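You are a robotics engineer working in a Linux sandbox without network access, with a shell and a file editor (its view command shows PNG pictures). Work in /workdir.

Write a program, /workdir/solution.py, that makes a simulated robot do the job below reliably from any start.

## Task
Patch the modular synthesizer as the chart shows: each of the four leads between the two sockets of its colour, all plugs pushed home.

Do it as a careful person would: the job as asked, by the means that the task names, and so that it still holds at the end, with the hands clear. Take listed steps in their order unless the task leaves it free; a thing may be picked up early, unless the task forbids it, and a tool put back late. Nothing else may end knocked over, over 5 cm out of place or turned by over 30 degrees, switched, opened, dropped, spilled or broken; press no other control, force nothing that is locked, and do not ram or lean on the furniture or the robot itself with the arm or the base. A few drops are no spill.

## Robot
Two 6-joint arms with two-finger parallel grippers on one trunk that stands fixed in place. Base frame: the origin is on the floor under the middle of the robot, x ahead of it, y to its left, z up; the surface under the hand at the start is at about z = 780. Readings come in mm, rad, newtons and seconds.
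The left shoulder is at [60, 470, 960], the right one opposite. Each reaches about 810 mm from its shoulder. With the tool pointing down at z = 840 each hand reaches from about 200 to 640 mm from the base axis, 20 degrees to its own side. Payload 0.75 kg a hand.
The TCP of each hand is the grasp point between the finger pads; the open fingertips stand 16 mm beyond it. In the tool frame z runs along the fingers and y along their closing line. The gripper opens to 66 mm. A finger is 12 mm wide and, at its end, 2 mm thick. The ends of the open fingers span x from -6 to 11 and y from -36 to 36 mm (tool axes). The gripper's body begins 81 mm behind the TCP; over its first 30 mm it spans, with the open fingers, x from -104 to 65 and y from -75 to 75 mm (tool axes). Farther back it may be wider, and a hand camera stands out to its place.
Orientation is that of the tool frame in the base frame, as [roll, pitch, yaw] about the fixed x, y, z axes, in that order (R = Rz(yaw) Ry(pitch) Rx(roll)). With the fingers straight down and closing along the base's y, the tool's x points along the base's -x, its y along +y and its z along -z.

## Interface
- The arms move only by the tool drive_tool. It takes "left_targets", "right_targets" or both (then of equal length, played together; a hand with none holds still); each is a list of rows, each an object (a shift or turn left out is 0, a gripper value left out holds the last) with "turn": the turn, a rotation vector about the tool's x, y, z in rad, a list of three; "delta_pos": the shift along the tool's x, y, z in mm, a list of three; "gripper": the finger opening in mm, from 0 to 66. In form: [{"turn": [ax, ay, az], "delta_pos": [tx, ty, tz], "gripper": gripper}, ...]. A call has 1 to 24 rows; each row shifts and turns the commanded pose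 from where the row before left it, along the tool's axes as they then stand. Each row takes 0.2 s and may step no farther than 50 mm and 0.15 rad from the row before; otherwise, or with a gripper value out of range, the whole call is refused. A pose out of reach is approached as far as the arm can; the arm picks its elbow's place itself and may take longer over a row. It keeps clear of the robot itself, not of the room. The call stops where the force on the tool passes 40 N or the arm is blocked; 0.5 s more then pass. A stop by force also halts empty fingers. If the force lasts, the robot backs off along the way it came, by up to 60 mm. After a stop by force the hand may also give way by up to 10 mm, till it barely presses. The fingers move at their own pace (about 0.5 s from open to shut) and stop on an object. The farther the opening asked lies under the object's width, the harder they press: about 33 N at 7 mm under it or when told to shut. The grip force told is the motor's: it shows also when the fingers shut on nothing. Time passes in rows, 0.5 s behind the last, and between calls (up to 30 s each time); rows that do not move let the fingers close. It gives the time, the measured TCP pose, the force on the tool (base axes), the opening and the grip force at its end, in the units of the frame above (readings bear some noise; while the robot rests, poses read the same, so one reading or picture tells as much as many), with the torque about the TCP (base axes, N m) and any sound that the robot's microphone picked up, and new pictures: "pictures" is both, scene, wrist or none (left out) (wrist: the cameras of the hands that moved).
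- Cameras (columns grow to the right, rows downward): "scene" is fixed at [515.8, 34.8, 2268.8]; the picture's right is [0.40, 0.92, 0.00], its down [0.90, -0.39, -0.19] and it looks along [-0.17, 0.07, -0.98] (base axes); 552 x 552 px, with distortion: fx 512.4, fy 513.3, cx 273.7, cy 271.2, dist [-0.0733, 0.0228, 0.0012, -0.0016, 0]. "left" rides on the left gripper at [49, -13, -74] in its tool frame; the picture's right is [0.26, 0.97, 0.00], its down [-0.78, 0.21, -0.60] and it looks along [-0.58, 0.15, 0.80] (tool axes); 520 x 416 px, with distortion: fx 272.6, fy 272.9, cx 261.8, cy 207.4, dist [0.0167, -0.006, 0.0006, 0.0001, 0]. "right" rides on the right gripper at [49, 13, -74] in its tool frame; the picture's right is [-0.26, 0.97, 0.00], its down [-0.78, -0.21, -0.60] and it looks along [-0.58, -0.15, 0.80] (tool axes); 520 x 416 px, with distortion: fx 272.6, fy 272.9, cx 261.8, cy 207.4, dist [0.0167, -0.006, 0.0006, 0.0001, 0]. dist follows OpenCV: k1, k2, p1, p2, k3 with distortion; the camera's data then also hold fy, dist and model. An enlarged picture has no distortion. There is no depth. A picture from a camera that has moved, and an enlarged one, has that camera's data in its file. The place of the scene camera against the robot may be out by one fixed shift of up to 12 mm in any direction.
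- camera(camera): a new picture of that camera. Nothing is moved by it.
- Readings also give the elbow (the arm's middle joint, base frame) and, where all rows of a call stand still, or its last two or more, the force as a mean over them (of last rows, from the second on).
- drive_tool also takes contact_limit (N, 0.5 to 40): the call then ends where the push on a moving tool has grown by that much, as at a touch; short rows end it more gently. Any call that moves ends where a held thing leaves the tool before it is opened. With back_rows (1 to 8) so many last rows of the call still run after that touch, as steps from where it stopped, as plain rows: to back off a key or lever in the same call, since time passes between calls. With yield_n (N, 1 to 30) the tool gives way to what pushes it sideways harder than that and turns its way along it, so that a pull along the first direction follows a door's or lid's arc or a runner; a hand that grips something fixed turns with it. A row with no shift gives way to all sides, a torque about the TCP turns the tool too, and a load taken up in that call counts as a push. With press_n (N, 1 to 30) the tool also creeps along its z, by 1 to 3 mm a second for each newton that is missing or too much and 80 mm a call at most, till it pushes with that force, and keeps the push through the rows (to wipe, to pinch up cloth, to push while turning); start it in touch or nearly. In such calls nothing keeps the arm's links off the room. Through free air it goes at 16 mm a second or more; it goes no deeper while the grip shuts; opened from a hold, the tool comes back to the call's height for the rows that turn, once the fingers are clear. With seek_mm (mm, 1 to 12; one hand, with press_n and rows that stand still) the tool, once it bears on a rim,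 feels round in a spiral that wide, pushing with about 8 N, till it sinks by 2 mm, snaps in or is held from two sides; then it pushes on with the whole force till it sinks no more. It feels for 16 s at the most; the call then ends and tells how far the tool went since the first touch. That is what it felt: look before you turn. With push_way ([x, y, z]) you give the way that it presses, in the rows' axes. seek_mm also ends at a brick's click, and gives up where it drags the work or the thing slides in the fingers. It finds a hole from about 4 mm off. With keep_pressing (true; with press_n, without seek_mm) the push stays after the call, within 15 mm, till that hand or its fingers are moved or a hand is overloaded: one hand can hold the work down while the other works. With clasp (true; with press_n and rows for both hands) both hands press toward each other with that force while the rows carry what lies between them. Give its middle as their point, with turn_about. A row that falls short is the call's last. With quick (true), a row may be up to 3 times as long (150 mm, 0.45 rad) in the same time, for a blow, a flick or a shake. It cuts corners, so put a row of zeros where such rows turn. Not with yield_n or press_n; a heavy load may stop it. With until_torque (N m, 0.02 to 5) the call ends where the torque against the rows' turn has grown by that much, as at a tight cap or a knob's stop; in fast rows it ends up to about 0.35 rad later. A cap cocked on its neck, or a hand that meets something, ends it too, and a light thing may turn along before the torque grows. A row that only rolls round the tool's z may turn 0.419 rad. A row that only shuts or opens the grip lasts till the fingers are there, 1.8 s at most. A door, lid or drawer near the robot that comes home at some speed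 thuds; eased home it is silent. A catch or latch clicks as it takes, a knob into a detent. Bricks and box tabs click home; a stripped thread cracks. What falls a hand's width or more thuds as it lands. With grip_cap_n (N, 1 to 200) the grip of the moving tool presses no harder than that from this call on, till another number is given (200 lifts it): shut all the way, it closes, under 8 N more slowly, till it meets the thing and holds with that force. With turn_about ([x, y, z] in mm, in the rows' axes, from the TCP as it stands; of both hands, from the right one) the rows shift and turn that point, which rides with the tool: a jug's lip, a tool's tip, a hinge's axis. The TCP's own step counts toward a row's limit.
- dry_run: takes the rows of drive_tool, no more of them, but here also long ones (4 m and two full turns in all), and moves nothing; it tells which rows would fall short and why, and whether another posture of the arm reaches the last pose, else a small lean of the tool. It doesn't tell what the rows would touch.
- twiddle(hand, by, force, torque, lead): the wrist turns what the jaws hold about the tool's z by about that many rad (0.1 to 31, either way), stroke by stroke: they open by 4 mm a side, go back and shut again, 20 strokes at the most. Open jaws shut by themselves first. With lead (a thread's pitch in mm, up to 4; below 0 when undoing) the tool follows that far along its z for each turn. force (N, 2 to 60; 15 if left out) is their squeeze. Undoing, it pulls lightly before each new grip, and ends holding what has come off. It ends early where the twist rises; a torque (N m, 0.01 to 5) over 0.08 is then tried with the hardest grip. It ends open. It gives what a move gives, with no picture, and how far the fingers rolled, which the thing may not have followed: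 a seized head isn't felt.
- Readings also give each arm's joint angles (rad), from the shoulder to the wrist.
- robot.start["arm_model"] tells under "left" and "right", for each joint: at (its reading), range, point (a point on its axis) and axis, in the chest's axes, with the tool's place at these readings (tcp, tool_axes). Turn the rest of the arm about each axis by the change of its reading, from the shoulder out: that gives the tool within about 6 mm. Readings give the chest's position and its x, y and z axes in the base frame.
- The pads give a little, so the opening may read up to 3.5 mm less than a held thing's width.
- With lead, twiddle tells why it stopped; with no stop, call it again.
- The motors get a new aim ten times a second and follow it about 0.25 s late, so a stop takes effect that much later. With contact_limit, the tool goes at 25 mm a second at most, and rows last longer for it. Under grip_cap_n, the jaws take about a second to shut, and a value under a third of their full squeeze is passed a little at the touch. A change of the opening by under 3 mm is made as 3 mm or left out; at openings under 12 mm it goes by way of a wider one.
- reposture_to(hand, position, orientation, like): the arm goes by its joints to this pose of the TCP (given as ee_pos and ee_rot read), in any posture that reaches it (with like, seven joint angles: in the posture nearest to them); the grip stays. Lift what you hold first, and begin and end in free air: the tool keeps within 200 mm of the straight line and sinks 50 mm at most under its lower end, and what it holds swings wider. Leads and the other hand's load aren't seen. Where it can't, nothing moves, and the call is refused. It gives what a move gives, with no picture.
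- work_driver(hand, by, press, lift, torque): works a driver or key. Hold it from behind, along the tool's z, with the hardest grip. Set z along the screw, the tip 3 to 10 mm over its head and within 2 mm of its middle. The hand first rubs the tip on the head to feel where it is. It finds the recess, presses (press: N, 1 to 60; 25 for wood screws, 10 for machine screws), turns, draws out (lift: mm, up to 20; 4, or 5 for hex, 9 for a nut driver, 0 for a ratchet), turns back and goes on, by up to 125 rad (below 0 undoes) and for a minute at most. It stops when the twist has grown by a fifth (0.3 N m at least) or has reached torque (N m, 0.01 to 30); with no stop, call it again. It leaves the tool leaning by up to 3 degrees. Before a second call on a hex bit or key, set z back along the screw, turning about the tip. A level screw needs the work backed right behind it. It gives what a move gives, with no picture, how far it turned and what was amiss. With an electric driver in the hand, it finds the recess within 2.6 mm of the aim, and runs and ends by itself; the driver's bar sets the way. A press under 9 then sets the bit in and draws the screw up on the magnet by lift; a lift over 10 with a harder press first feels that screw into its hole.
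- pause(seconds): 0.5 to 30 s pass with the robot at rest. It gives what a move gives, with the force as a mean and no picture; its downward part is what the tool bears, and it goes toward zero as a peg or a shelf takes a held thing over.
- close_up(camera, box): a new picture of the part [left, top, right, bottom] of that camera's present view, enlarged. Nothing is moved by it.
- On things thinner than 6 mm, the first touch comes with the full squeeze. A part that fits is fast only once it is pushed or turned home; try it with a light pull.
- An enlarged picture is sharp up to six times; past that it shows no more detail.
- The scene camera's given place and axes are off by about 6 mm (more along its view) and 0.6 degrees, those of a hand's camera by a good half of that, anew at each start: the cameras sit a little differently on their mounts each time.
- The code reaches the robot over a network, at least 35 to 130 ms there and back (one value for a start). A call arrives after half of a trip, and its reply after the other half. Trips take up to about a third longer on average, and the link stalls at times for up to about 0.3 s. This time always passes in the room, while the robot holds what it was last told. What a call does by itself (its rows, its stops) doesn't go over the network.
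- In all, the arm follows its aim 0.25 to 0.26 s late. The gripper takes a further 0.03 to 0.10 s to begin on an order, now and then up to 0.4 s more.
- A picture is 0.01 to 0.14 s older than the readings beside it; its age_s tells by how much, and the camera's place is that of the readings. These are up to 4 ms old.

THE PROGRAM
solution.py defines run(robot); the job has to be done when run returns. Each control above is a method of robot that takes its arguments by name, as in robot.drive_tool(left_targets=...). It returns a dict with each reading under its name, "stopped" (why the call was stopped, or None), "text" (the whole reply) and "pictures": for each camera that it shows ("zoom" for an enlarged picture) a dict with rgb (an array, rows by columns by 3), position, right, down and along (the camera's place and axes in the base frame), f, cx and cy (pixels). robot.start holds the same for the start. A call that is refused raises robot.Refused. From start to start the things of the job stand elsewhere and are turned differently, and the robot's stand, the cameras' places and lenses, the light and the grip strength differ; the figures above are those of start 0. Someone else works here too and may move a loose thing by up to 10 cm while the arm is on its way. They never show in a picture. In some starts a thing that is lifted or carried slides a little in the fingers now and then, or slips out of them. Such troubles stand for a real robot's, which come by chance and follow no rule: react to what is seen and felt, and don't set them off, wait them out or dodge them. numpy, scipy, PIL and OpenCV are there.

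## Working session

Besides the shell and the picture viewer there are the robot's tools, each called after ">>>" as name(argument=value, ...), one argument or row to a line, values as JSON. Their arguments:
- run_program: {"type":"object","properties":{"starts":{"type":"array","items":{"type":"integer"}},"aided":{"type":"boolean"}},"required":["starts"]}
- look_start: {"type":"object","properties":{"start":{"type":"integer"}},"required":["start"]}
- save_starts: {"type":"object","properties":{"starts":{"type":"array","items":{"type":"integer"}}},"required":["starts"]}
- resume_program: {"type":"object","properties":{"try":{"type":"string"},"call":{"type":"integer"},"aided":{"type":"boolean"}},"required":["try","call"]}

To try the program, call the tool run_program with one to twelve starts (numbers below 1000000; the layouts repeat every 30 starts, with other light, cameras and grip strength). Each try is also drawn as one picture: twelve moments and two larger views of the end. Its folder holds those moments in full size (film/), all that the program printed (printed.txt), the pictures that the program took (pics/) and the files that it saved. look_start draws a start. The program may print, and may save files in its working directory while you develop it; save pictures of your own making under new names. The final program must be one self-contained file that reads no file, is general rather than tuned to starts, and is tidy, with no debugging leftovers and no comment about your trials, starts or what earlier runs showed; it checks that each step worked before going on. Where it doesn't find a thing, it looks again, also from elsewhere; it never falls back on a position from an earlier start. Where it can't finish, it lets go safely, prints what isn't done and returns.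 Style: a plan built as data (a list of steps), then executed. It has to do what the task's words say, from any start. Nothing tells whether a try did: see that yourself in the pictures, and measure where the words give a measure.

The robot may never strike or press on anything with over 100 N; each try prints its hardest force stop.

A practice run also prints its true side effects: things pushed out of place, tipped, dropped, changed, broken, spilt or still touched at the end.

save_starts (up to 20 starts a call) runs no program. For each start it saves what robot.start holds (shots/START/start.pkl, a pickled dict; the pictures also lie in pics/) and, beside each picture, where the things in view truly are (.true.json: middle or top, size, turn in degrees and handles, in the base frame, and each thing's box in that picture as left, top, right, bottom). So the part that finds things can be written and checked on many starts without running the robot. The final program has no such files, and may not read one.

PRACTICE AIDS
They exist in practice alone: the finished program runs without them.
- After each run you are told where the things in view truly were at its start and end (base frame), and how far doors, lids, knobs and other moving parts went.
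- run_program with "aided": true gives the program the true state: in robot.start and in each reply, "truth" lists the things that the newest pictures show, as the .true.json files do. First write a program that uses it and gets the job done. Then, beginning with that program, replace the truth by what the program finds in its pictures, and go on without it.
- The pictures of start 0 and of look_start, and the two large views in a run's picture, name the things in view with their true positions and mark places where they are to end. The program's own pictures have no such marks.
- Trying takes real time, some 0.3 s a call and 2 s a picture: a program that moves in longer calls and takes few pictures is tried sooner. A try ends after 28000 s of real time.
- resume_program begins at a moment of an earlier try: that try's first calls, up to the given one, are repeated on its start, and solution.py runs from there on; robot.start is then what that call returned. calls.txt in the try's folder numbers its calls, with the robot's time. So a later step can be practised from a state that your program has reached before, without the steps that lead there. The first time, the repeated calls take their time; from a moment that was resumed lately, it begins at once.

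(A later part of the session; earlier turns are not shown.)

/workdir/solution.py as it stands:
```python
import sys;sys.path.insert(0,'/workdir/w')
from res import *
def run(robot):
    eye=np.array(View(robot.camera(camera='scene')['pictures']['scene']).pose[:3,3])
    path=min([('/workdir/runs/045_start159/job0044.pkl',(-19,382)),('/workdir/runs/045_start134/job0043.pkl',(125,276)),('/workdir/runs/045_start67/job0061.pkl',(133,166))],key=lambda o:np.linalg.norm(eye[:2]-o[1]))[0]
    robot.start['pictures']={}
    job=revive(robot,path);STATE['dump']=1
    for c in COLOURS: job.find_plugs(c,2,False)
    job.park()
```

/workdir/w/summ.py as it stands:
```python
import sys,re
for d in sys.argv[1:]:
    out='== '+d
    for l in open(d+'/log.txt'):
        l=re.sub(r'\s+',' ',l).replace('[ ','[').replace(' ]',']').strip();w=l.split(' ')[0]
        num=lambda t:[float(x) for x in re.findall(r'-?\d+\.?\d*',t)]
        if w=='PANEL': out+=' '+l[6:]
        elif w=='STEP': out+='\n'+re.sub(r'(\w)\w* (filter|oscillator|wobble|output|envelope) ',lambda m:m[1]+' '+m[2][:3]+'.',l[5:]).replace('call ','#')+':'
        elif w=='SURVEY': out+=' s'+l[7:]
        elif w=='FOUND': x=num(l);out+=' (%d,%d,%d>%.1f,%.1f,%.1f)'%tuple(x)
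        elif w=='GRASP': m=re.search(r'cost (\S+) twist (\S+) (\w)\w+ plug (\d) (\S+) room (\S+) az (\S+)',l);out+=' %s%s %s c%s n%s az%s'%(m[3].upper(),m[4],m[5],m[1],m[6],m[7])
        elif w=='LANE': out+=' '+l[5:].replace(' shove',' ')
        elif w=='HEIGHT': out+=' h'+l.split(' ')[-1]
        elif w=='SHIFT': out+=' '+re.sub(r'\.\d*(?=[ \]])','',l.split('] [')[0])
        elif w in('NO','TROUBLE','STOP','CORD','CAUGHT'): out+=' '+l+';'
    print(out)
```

```bash
cd /workdir; sed -n 331,640p src/g_job.py
```

```text
        caught = [handle for handle in handles if handle.caught]
        grasp = self.planner.shift(caught or handles, endings, whim)
        if grasp is None or grasp.cost > 7 + whim and not caught:
            cord = trace(self.cord_views(start.middle + 20 * UP), colour, start, self.room.solid)
            if np.linalg.norm(cord - standing(self.panel.socket(socket), -PIN).middle, axis=1).min() < 5:
                self.note_filled(colour, socket)
                return True
            by_cord = self.planner.shift(cord_handles(cord, self.room.cords, anchor is not None, loose), endings, whim)
            grasp = min(filter(None, (grasp, by_cord)), key=cost_of, default=None)
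        if grasp is None:
            return False
        end, behind, heights = grasp.hand.chain.forward(grasp.end)[0], grasp.handle.behind, None
        if behind:
            # High enough for the hanging plug to clear the case, if the cord allows that.
            heights = [85 + 0.8 * behind]
            if anchor is not None:
                across = max(np.linalg.norm((point - anchor)[:2]) for point in (grasp.handle.plug.middle, place(end, grasp.held.middle)))
                heights = [min(heights[0], start.at(LENGTH)[2] - DESK + np.sqrt(max(0, (CORD - behind - 10) ** 2 - (across + 20) ** 2)))]
        self.planner.picked.append(grasp.handle.plug.middle)
        held = self.take(grasp, colour)
        if grasp.handle.caught:
            self.free(grasp.hand, held, grasp.handle)
        self.lay_down(grasp.hand, held, end, grasp.end, heights)
        return True

    @staticmethod
    def check_grip(hand):
        if not 6.5 < hand.opening < 12.5:
            raise Trouble("the plug is not in the fingers")

    def measure(self, hand, held, colour, socket):
        """Where the held plug is (tool axes), as both hands' cameras see it against the panel, and how surely."""
        views, mouth = [], self.panel.socket(socket)
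        for looking in (self.planner.other(hand), hand):
            target = held.moved(hand.tool).at(PIN)
            pair = [self.look(looking, mouth, 260), self.look(looking, target, 90, doubt=0.15)]
            if not self.sight_panel(looking, pair, 8):
                pair[1].doubt = 1
            views.append(pair[1])
        x, y, z = hand.tool[:3, :3].T
        plug = Plug(held.middle * (1, 0, 1), held.way * (1, 0, 1)).moved(hand.tool)
        between_pads = [(MIDDLE + offset, y, 0.7) for offset in (-50, 50)]
        fits = [plug.fit(views, colour, (4, 0.15), between_pads)]
        if fits[0][1][0] < 0.7:
            fits.append(plug.search(views, colour, MIDDLE, [4 * x, 4 * z], [0.2 * y]).fit(views, colour, (4, 0.15), between_pads))
        seen, shares = max(fits, key=lambda fit: fit[1][0])
        return seen.moved(inverse(hand.tool)), shares[0] - 0.2 * (views[0].doubt == 1)

    def watch(self, hand, held, colour, socket, posts):
        """Brings the other hand to the post where it best makes out the held plug: (that plug, how surely, the post)."""
        watcher, tried = self.planner.other(hand), []
        while posts and len(tried) < 4:
            post = next((post for post in posts if all(angle_between(post.way, old.way) > 0.3 for *_, old in tried)), posts[0])
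            posts = [other for other in posts if angle_between(post.way, other.way) > 0.1]
            self.travel(watcher, post.joints, grip=60)
            tried.append((*self.measure(hand, held, colour, socket), post))
            if tried[-1][1] > 0.6:
                break
        seen, share, best = max(tried, key=lambda sight: sight[1])
        if share < 0.38:
            raise Trouble("the plug in the fingers cannot be made out")
        if best is not post:
            self.travel(watcher, best.joints)
        return seen, share, best

    def insert(self, grasp, held, colour, socket):
        hand, mouth = grasp.hand, self.panel.socket(socket)
        approach = hand.chain.forward(grasp.end)[0][:3, :3] @ grasp.under

        def at(height, aim=mouth):
            return tool_for(held, grasp.under, standing(aim, height), approach)

        def over(height):
            q = hand.chain.solve(at(height), grasp.end)
            if q is None or self.planner.roominess(at(-PIN), LOOSE, but=socket) < 0.2:
                raise Trouble("the plug sits badly in the fingers")
            return q

        def tip():
            return place(hand.tool, held.at(0)) - mouth

        def sinks(aim):
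            """Lowers the pin at an aim, and rubs it round where it meets the rim."""
            stalls = 0
            for _ in range(16):
                off, height = np.linalg.norm((mouth + tip() - aim)[:2]), tip()[2]
                if height < -3 or stalls == 2:
                    break
                lower = height - 2.5 if height > 4 or height < -1.5 or off < 0.9 else max(height - 1, 1.5)
                hand.edge(at(lower, aim), held.at(0), push=0 if height > 0.5 else 2 if height > -1.5 else 4)
                stalls = stalls + 1 if height < 0.5 and tip()[2] > height - 0.3 else 0
            for turn in range(7):
                if tip()[2] > -3:
                    hand.edge(at(tip()[2] - 2, aim + 1.8 * heading(turn)), held.at(0), push=2)
            return tip()[2] < -3

        hand.follow(self.planner.way_in(hand, over(HOVER), held))
        self.check_grip(hand)
        hand.feel()
        posts = grasp.posts
        for turn, radius in enumerate((0, 0, 0, 1.6, 1.6, 1.6)):
            if turn % 2 == 0:
                hand.go(over(HOVER), held.at(0), pace=10)
                held, sure, used = self.watch(hand, held, colour, socket, posts)
                posts = sorted(posts, key=lambda post: angle_between(post.way, used.way) < 0.3)
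            hand.go(over(9), held.at(0), pace=10)
            seen, share = self.measure(hand, held, colour, socket)
            # A worse fit than before means that something is now in the way of the view.
            if share > max(0.55, min(sure - 0.1, 0.75)):
                held = seen
            if sinks(mouth + radius * heading(2.1 * turn)) and self.push_home(hand, held, colour, socket):
                return
            hand.rest()
            for _ in range(3):
                if tip()[2] < 2:
                    hand.edge(at(tip()[2] + 6, mouth + tip() * (1, 1, 0)), held.at(0))
        raise Trouble("the pin does not find the socket")

    def push_home(self, hand, held, colour, socket):
        """Pushes a plug harder and harder till it snaps, and lets go of it; tells whether it went in rather than jammed."""
        tip, mouth = held.at(0), self.panel.socket(socket)
        upright = tool_for(held, (0, 1, 0), standing(place(hand.tool, tip) * (1, 1, 0), 0), hand.tool[:3, 1])
        for push in (5, 7, 9, 11, 13, 15, 18, 21, 24, 27):
            text = hand.edge(shifted(upright, (place(hand.tool, tip)[2] - 1) * UP), tip, push, gain=1)
            depth = (mouth - place(hand.tool, tip))[2]
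            if depth > 6.3:
                self.carried, self.planner.picked, self.planner.laid = None, [], []
                self.note_filled(colour, socket)
            elif push >= 9 and self.carried:
                return False
            if "snap" in text or depth > PIN + 1.5:
                break
        hand.edge(shifted(upright, (place(hand.tool, tip)[2] - 1) * UP), tip, max(push, 12), gain=1)
        hand.rest()
        self.let_go(hand)
        self.park(self.planner.other(hand), hand)
        return True

    def let_go(self, hand):
        """Opens a hand and draws it back the way it points, out from between the cords."""
        hand.rest(grip=LOOSE)
        if self.planner.roominess(shifted(hand.tool, -25 * hand.tool[:3, 2]), LOOSE) > 0.3:
            hand.move_by(-25 * hand.tool[:3, 2], pace=10)
        hand.move_by(self.planner.way_out(hand.tool), pace=25)

    def height_in(self, hand, colour, socket):
        """How far a plug in the socket is from home, or infinity if the hand's camera shows none there."""
        home = standing(self.panel.socket(socket), -PIN)
        pair = [self.look(hand, home.at(PIN), 260), self.look(hand, home.middle, 90, doubt=0.2)]
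        if not self.panel.locate(pair, 10):
            return np.inf
        upright = [(MIDDLE, way, 0.3) for way in np.eye(3)[:2]]
        plug = Plug.likeliest(pair[1:], colour, home.middle + np.outer(np.arange(13), UP), np.tile(home.way, (13, 1)))
        seen, (share,) = plug.fit(pair[1:], colour, (3, 0.03), upright)
        return seen.middle[2] - home.middle[2] if share > 0.55 else np.inf

    def check_plugs(self, sockets):
        """Measures how far the plugs in the sockets are from home. A view in which something hides a plug's foot makes it
        seem proud, so it is looked at from several sides if need be, and the least counts."""
        for socket in sockets:
            self.heights[socket] = np.inf
        for socket in sockets:
            views = self.close_views(self.panel.socket(socket) + 14 * UP, 6, dips=(0.65, 0.85), but=socket)
            while not self.is_home(socket) and (hand := next(views, [None])[0]):
                for other in sockets:
                    if not self.is_home(other) and hand.sees(self.panel.socket(other), 430):
                        self.heights[other] = min(self.heights[other], self.height_in(hand, self.room.filled[other], other))

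    def anchor(self, colour):
        """The mouth of a socket that holds a plug of the colour, or None."""
        return next((self.panel.socket(socket) for socket, its in self.room.filled.items() if its == colour), None)

    def plug_in(self, colour, socket):
        """Puts a loose plug of the colour into the socket. One that lies badly is first laid elsewhere."""
        whim = min(self.attempts[socket], 2)
        self.attempts[socket] += 1
        for bearable in (6.5 if whim < 2 else 0, 7, 8.5, 10, np.inf):
            if socket in self.room.filled:
                return
            self.survey()
            self.map_cords(colour)
            anchor = self.anchor(colour)
            hardness = self.planner.hardness(socket, FLAT if anchor is None else RAISED)
            handles = self.find_plugs(colour, 2 if anchor is None else 1, thorough=anchor is None or whim == 2)
            if not handles and anchor is None:
                raise Trouble(f"no {colour} plug is to be seen")
            grasp = self.planner.grasp(handles, socket, anchor is None, whim)
            cost = np.inf if grasp is None else grasp.cost - hardness - whim + 10 * any(handle.caught for handle in handles)
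            if cost <= bearable or not self.shift(colour, socket, handles, anchor, whim):
                break
        if grasp is None:
            raise Trouble(f"the {colour} plug cannot be taken as it lies")
        self.insert(grasp, self.take(grasp, colour), colour, socket)

    @contextlib.contextmanager
    def proud_plug(self, socket):
        """A handle on the plug that stands in a socket. For the time, it does not count as being in the way."""
        self.survey()
        self.map_cords(self.room.filled[socket])
        colour = self.room.filled.pop(socket)
        try:
            yield Handle(standing(self.panel.socket(socket), min(self.heights[socket], PIN / 2) - PIN))
        finally:
            self.room.filled[socket] = colour

    def push_again(self, colour, socket):
        with self.proud_plug(socket) as handle:
            grasp = self.planner.grasp([handle], socket, False, 1)
            if grasp is None:
                raise Trouble(f"the plug in {socket} cannot be taken")
            self.push_home(grasp.hand, self.grip(grasp, colour), colour, socket)
        self.check_plugs([socket])

    def pull_out(self, colour, socket):
        with self.proud_plug(socket) as handle:
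            anchor = self.anchor(colour)
            places = self.planner.resting_places(handle.plug.middle, socket, anchor)
            grasp = self.planner.shift([handle], lambda grasp: self.planner.lay_downs(grasp, places, anchor), 1)
            if grasp is None:
                raise Trouble(f"the plug in {socket} cannot be taken")
            held = self.take(grasp, colour)
        del self.room.filled[socket], self.heights[socket]
        self.lay_down(grasp.hand, held, grasp.hand.chain.forward(grasp.end)[0], grasp.end)

    def patch(self, colour, socket):
        """Puts a plug in and sees it home. One that a second push leaves proud, as over a trapped cord, is taken out again."""
        self.plug_in(colour, socket)
        if socket not in self.heights:
            self.check_plugs([socket])
        if HOME <= self.heights[socket] < np.inf:
            self.push_again(colour, socket)
        if 2 * HOME <= self.heights[socket] < np.inf:
            self.pull_out(colour, socket)
            raise Trouble("the plug did not go home, and was taken out again")

    def inspect(self):
        """Looks at every plug that was put in. One that no view shows counts as out."""
        self.survey()
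        self.map_cords(None)
        self.check_plugs(list(self.room.filled))
        self.room.filled = {socket: colour for socket, colour in self.room.filled.items() if self.heights[socket] < np.inf}
        self.park()

    def is_home(self, socket):
        return self.heights.get(socket, np.inf) < HOME

    def plan(self):
        """The steps that are left."""
        proud = [(colour, socket) for socket, colour in self.room.filled.items() if not self.is_home(socket)]
        return [("patch", colour, socket) for colour, socket in proud + self.planner.order(self.pairs, self.rows)]

    def recover(self):
        """After trouble: lays a held plug back where it came from, and parks both hands."""
        carried, self.carried = self.carried, None
        if carried and carried[0].opening > 0.7:
            self.park(self.planner.other(carried[0]))
            carried[0].move_by(25 * UP, pace=10)
            self.lay_down(*carried)
        for hand in self.hands:
            if hand.opening < LOOSE - 3:
                self.let_go(hand)
        self.park()


# ---------------------------------------------------------------- the plan

PREPARATION = [("park",), ("find_panel",), ("find_chart",), ("calibrate", "left"), ("calibrate", "right"),
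               ("read_chart",), ("find_leads",)]
TRIES, ROUNDS = 4, 3


def attempt(job, step):
    """Runs a step, given as the name of one of the job's methods and its arguments; tells whether it worked."""
    try:
        getattr(job, step[0])(*step[1:])
        return True
    except (Trouble, job.refused, ValueError, cv2.error) as trouble:
        print(f"{' '.join(step)}: {trouble}")
        return False


def carry_out(job, plan):
    """Runs the steps in turn, each a few times if need be; tells whether all of them worked."""
    worked = []
    for step in plan:
        for _ in range(TRIES):
            done = attempt(job, step)
            if done:
                break
            any(attempt(job, ("recover",)) for _ in range(TRIES))
        worked.append(done)
    return all(worked)


def run(robot):
    job = Job(robot)
    if not all(carry_out(job, [step]) for step in PREPARATION):
        print("Not done: no lead is patched.")
        return
    for _ in range(ROUNDS):
        plan = job.plan()
        if plan:
            carry_out(job, plan + [("inspect",)])
    missing = [f"{colour} plug in {socket}" for colour, pair in job.pairs.items() for socket in pair if not job.is_home(socket)]
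    print("Not done: " + ", ".join(missing) if missing else "All four leads are patched, and all plugs were seen to be home.")
```

```bash
cd /workdir; cat w/mont.py; python w/mont.py /tmp/m.png 2 1 runs/046_start159/fits/009.png runs/046_start159/fits/010.png runs/046_start159/fits/015.png runs/046_start159/fits/016.png; python -c "
import cv2;print(cv2.imread('/tmp/m.png').shape)"; cat w/hooks.py; cat w/dev3.py; cat w/mk.sh; cat w/s.sh
```

```text
import cv2,numpy as np,sys
# usage: mont.py out cols scale files...
out,cols,sc=sys.argv[1],int(sys.argv[2]),float(sys.argv[3])
fs=sys.argv[4:]
ims=[]
for f in fs:
    i=cv2.imread(f)
    i=cv2.resize(i,None,fx=sc,fy=sc,interpolation=cv2.INTER_AREA if sc<1 else cv2.INTER_CUBIC)
    cv2.putText(i,f.split('/')[-1][:-4],(3,14),0,0.45,(0,255,255),1)
    ims.append(i)
H=max(i.shape[0] for i in ims);W=max(i.shape[1] for i in ims)
ims=[cv2.copyMakeBorder(i,0,H-i.shape[0],0,W-i.shape[1],0) for i in ims]
while len(ims)%cols: ims.append(ims[0]*0)
cv2.imwrite(out,np.vstack([np.hstack(ims[k:k+cols]) for k in range(0,len(ims),cols)]))
(600, 1800, 3)

import os,time,traceback
STATE={'n':0,'job':None,'calls':0}
def wrap(cls,name,after=None,before=None):
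    f=getattr(cls,name)
    def g(*a,**k):
        if before: before(*a,**k)
        r=f(*a,**k)
        if after: after(r,*a,**k)
        return r
    setattr(cls,name,g)
def uv(job,p): return place(inverse(job.panel.pose),p.middle).round(1),job.panel.pose[:3,:3].T@p.way
def hooks(job):
    STATE['job']=job;os.makedirs('fits',exist_ok=True)
    robot=job.hands[0].robot
    def fit(r,self,views,colour,*a,**k):
        p,ag=r;STATE['n']+=1;n=STATE['n'];who=sys._getframe(2).f_code.co_name
        log('  fit',n,who,colour,*uv(job,p),'moved',p.middle-self.middle,'%.1f deg'%np.degrees(angle_between(p.way,self.way)),np.array(ag))
        sheet('fits/%03d.png'%n,[draw(v,p,240) for v in views],len(views))
        if min(ag)<.6 and who not in('sightlines','height_in'): pickle.dump((self,views,colour,a,k),open('fits/%03d.pkl'%n,'wb'))
    wrap(Plug,'fit',fit)
    def loc0(self,views,*a,**k): STATE['g']=views[0].pose
    def loc(r,self,views,*a,**k): d=gap(STATE['g'],views[0].pose);log('  locate' if r>=15 else '  NOLOC',r,d[:3],np.degrees(d[3:]))
    wrap(Panel,'locate',loc,loc0)
    wrap(Panel,'search',lambda r,self,*a:log('  locate panel %.2f'%r[0],r[1][:3,3]))
    wrap(Chart,'refine',lambda r,self,v,*a,**k:log('  locate chart %.2f'%r[0],r[1][:3,3],self.read(v,r[1]) is not None))
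    def edge(r,self,T,point,push=0,gain=.8):
        log('   edge F%d'%push,'miss',place(self.tool,point)-place(T,point),'z %.1f'%place(self.tool,point)[2],'rot',gap(T,self.tool)[3:]*1e3,'F',self.force,'SNAP' if 'snap' in r else '',[l for l in r.split('\n') if 'heard' in l and 'snap' not in l] or '')
    wrap(Hand,'edge',edge)
    wrap(Hand,'feel',lambda r,self:log('  feel',r*1e3,'sag',self.sag*1e3))
    def snap(name):
        pickle.dump(job,open(name,'wb'))
    def grasp0(self,plugs,socket,*a,**k): STATE['t']=time.process_time();[log(' FOUND',*uv(job,p.plug)) for p in plugs]
    def grasp(g,self,plugs,socket,*a,**k):
        if not g: log(' NO GRASP');return
        T=g.hand.chain.forward(g.end)[0];Tp=g.hand.chain.forward(g.pick)[0]
        log(' GRASP %.1fs cost %.1f twist %.0f'%(time.process_time()-STATE['t'],g.cost,np.degrees(self.twist(g))),g.hand.side,'plug',[p is g.handle for p in plugs].index(True),'BA'[int(g.held.way[0]>0)]+'%.0f'%np.degrees(np.arccos(g.held.way[2])),'room %.1f'%self.snag(Tp,g.handle),'az %.0f'%np.degrees(bearing(T[:3,2])),'q',g.pick,g.end,'post %.2f %d'%(abs(g.posts[0].way@T[:3,1]),g.posts[0].distance))
    wrap(Planner,'grasp',grasp,grasp0)
    wrap(Job,'take',lambda r,self,g,*a:log('  took',r.middle,r.way,'planned',g.held.middle,'open',g.hand.opening))
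    wrap(Job,'measure',lambda r,self,*a,**k:log('  held',r[0].middle,r[0].way,'%.2f'%r[1]))
    wrap(Job,'height_in',lambda r,self,*a,**k:log(' HEIGHT',a[2],'%.1f'%r))
    def step(self,*a): log('STEP',*a,'call',STATE['calls']);pickle.dump(job,open('job%04d.pkl'%STATE['calls'],'wb'))
    wrap(Job,'plug_in',before=step);wrap(Job,'push_again',before=lambda s,*a:log('STEP reseat',*a));wrap(Job,'pull_out',before=lambda s,*a:log('STEP reseat PULL',*a));wrap(Job,'inspect',before=lambda s:log('STEP inspect call',STATE['calls']))
    wrap(sys.modules[__name__],'cord_handles',lambda r,c,*a:log(' CORD',(len(c)-1)*CORD_STEP,place(inverse(job.panel.pose),c[-1]).round()))
    wrap(Job,'map_cords',lambda r,self,*a:log('  mapped',len(self.room.cords)))
    def wayin(path,self,hand,end,held):
        P=[hand.chain.forward(q)[0] for q in path];T=hand.chain.forward(end)[0];L=place(inverse(job.panel.pose),[place(X,held.middle) for X in P])
        log(' LANE',(job.panel.pose[:3,:3].T@(P[-1]-T)[:3,3]).round().astype(int),'h%d'%(L[:,2].max()+50),'v%d'%L[:,1].min(),'shove %.1f+%.1f'%(self.shove([hand.tool]+P,9,held),self.shove([P[-1],T,shifted(T,-30*UP)],9,held)))
        pickle.dump((job,end,held,hand.side),open('fits/way%04d.pkl'%STATE['calls'],'wb'))
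    wrap(Planner,'way_in',wayin)
    wrap(Planner,'way_out',lambda r,self,T:log('  out',r.round(),'%.1f'%self.shove([T,shifted(T,r)],16)))
    wrap(Room,'caught',lambda r,self,c:log('  caught' if r is None else ' CAUGHT',r,len(c),self.lookup(self.from_gear,c).min().round(),self.lookup(self.from_gear,c)[-1].round()))
    def tr2(r,views,colour,*a):
        STATE['n']+=1;sheet('fits/%03d.png'%STATE['n'],[draw_cord(v,r,300) for v in views],len(views));log('  trace',STATE['n'],colour,len(r));STATE.get('dump') and pickle.dump((job,views,colour,a[0]),open('fits/%03d.tr'%STATE['n'],'wb'))
    wrap(sys.modules[__name__],'trace',tr2)
    def shift(g,self,handles,*a):
        if not g: log(' SHIFT NONE') if handles else 0;return
        log(' SHIFT c%d b%d'%(g.cost,g.handle.behind),g.hand.side[0].upper(),'BA'[int(g.held.way[0]>0)]+'%.0f'%np.degrees(np.arccos(g.held.way[2])),'to',*uv(job,g.held.moved(g.hand.chain.forward(g.end)[0])))
    wrap(Planner,'shift',shift)
    def surv(r,self):
        STATE['s']=STATE.get('s',0)+1;v=self.scene.look(self.panel.pose[:3,3],680)
        im,_=v.flatten(v.rgb,shifted(self.panel.pose,-25*UP),np.arange(-330,330,1.),np.arange(170,-190,-1.));cv2.imwrite('s%02d.png'%STATE['s'],im[...,::-1]);log('SURVEY',STATE['s'])
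    wrap(Job,'survey',surv)
    def tr(self,*a):
        Exception.__init__(self,*a);log(' TROUBLE',*a,[f.name for f in traceback.extract_stack()[-6:-1] if f.name!='g'][-2:])
    Trouble.__init__=tr
class Counting:
    def __init__(s,r): s.r=r;s.start=r.start;s.Refused=r.Refused
    def __getattr__(s,n):
        f=getattr(s.r,n)
        def g(**k):
            STATE['calls']+=1
            if STATE['calls']>1350: raise RuntimeError('call cap')
            r=f(**k)
            if r.get('stopped') or 'out of reach' in r['text']: log(' STOP call',STATE['calls'],r.get('stopped') or 'out of reach')
            return r
        return g

Job.__getstate__=lambda s:{k:v for k,v in s.__dict__.items() if k!='refused'}
_run=run
def run(robot):
    wrap(Job,'__init__',lambda r,self,*a:hooks(self));wrap(Job,'find_leads',lambda r,self:log('PANEL',self.panel.pose[:3,3].round(),'%.0f'%(np.degrees(bearing(self.panel.pose[:3,1]))),*['%s%d'%(c[0],v) for c,v in self.rows.items()]))
    _run(Counting(robot))

import pickle,sys
np.set_printoptions(precision=2,suppress=True,linewidth=200)
LOG=open('log.txt','w')
def log(*a): print(*a,file=LOG,flush=True)
rad=np.radians
DOWN=axes([0,0,-1],[-1,0,0])
Hand.__getstate__=Camera.__getstate__=lambda s:{k:v for k,v in s.__dict__.items() if k!='robot'}
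def calib(s,P,vs,reach=20):
    g=vs[0].pose;n=P.locate(vs,reach);d=gap(g,vs[0].pose)
    log(' calib',s.side,n,d[:3],np.degrees(d[3:]))
    if n: s.learn(vs[0].pose)
    return n
def lean(az,tilt,sign):
    z=heading(az)*np.sin(tilt)-UP*np.cos(tilt)
    return axes(z,sign*(heading(az)*np.cos(tilt)+UP*np.sin(tilt)))
def at(R,p,point=(0,0,12)): return pose(R,np.array(p,float)-R@np.array(point,float))
def draw(view,plug,size=240,mm=80):
    off=getattr(view,'offset',0)
    pts,out,pl,w=outline(plug.middle+off,plug.way,view.pose[:3,3],1.25)
    c=view.project(plug.middle+off);sc=view.focal[0]/place(inverse(view.pose),plug.middle)[2];k=size/(mm*sc)
    M=np.array([[k,0,size/2-k*c[0]],[0,k,size/2-k*c[1]]]);im=cv2.warpAffine(view.rgb[...,::-1],M,(size,size),flags=cv2.INTER_CUBIC)
    f=lambda p:tuple(int(round(x)) for x in (view.project(p)-c)*k+size/2)
    hid=hidden(view,pts+.5*out)
    for p,o,ww,h in zip(pts,out,w,hid):
        if ww>0: cv2.line(im,f(p),f(p+o*.7),(255,0,255) if h else (255,255,0),1)
    cv2.circle(im,f(plug.at(0)+off),2,(255,255,255),1)
    return im
def sheet(name,ims,cols):
    ims=list(ims)
    while len(ims)%cols: ims.append(ims[0]*0)
    cv2.imwrite(name,np.vstack([np.hstack(ims[k:k+cols]) for k in range(0,len(ims),cols)]))
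def draw_cord(view,pts,size=400):
    px=view.project(pts);c=(px.min(0)+px.max(0))/2;k=size/max(np.ptp(px,axis=0).max()*1.35,120)
    im=cv2.warpAffine(view.rgb[...,::-1],np.array([[k,0,size/2-k*c[0]],[0,k,size/2-k*c[1]]]),(size,size),flags=cv2.INTER_CUBIC)
    for p in (px-c)*k+size/2: cv2.circle(im,(int(p[0]),int(p[1])),1,(255,255,255),-1)
    return im
cd /workdir; cat src/[a-g]_*.py w/dev3.py w/hooks.py > w/lib.py
python /workdir/w/summ.py "$@" | sed -E "s/TROUBLE //g; s/ \['[a-z_]+', '([a-z_]+)'\]/@\1/g; s/stopped in row [0-9]+ \([a-z ]+\): the held thing left the tool; the commanded pose is now the measured one/SLIP/g; s/STOP call [0-9]+ SLIP; //g; s/ r[0-9.]+ az/ az/g; s/NO GRASP;/NG/g; s/SHIFT/SH/g; s/the plug is not in the fingers/EMPTY/g; s/the [a-z]+ plug cannot be taken as it lies/CANT/g; s/ +/ /g"
```

View /tmp/m.png

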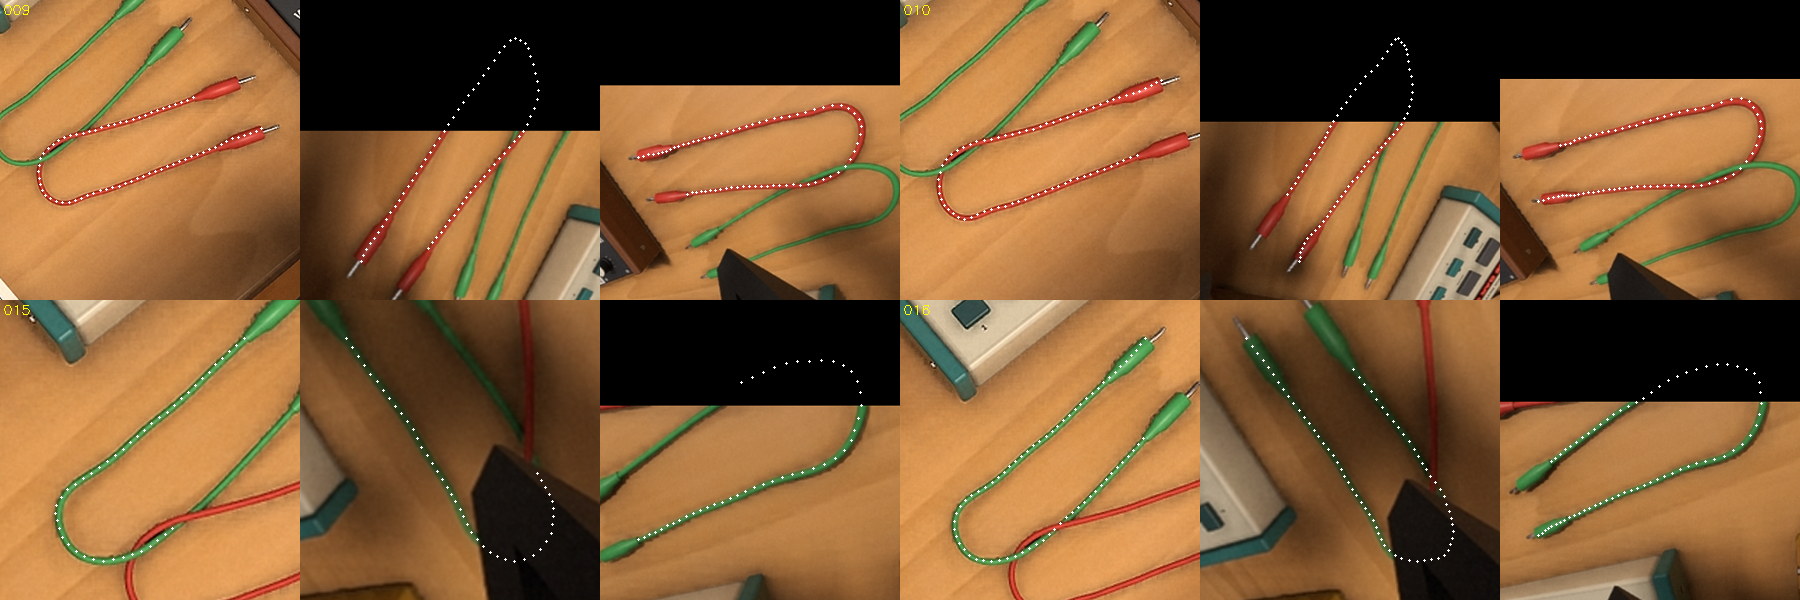

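```bash
cd /workdir; sh w/mk.sh; cp w/full.py solution.py; cat solution.py; cp -r src w/src_047
```

```text
import sys;sys.path.insert(0,'/workdir/w')
from lib import run
```

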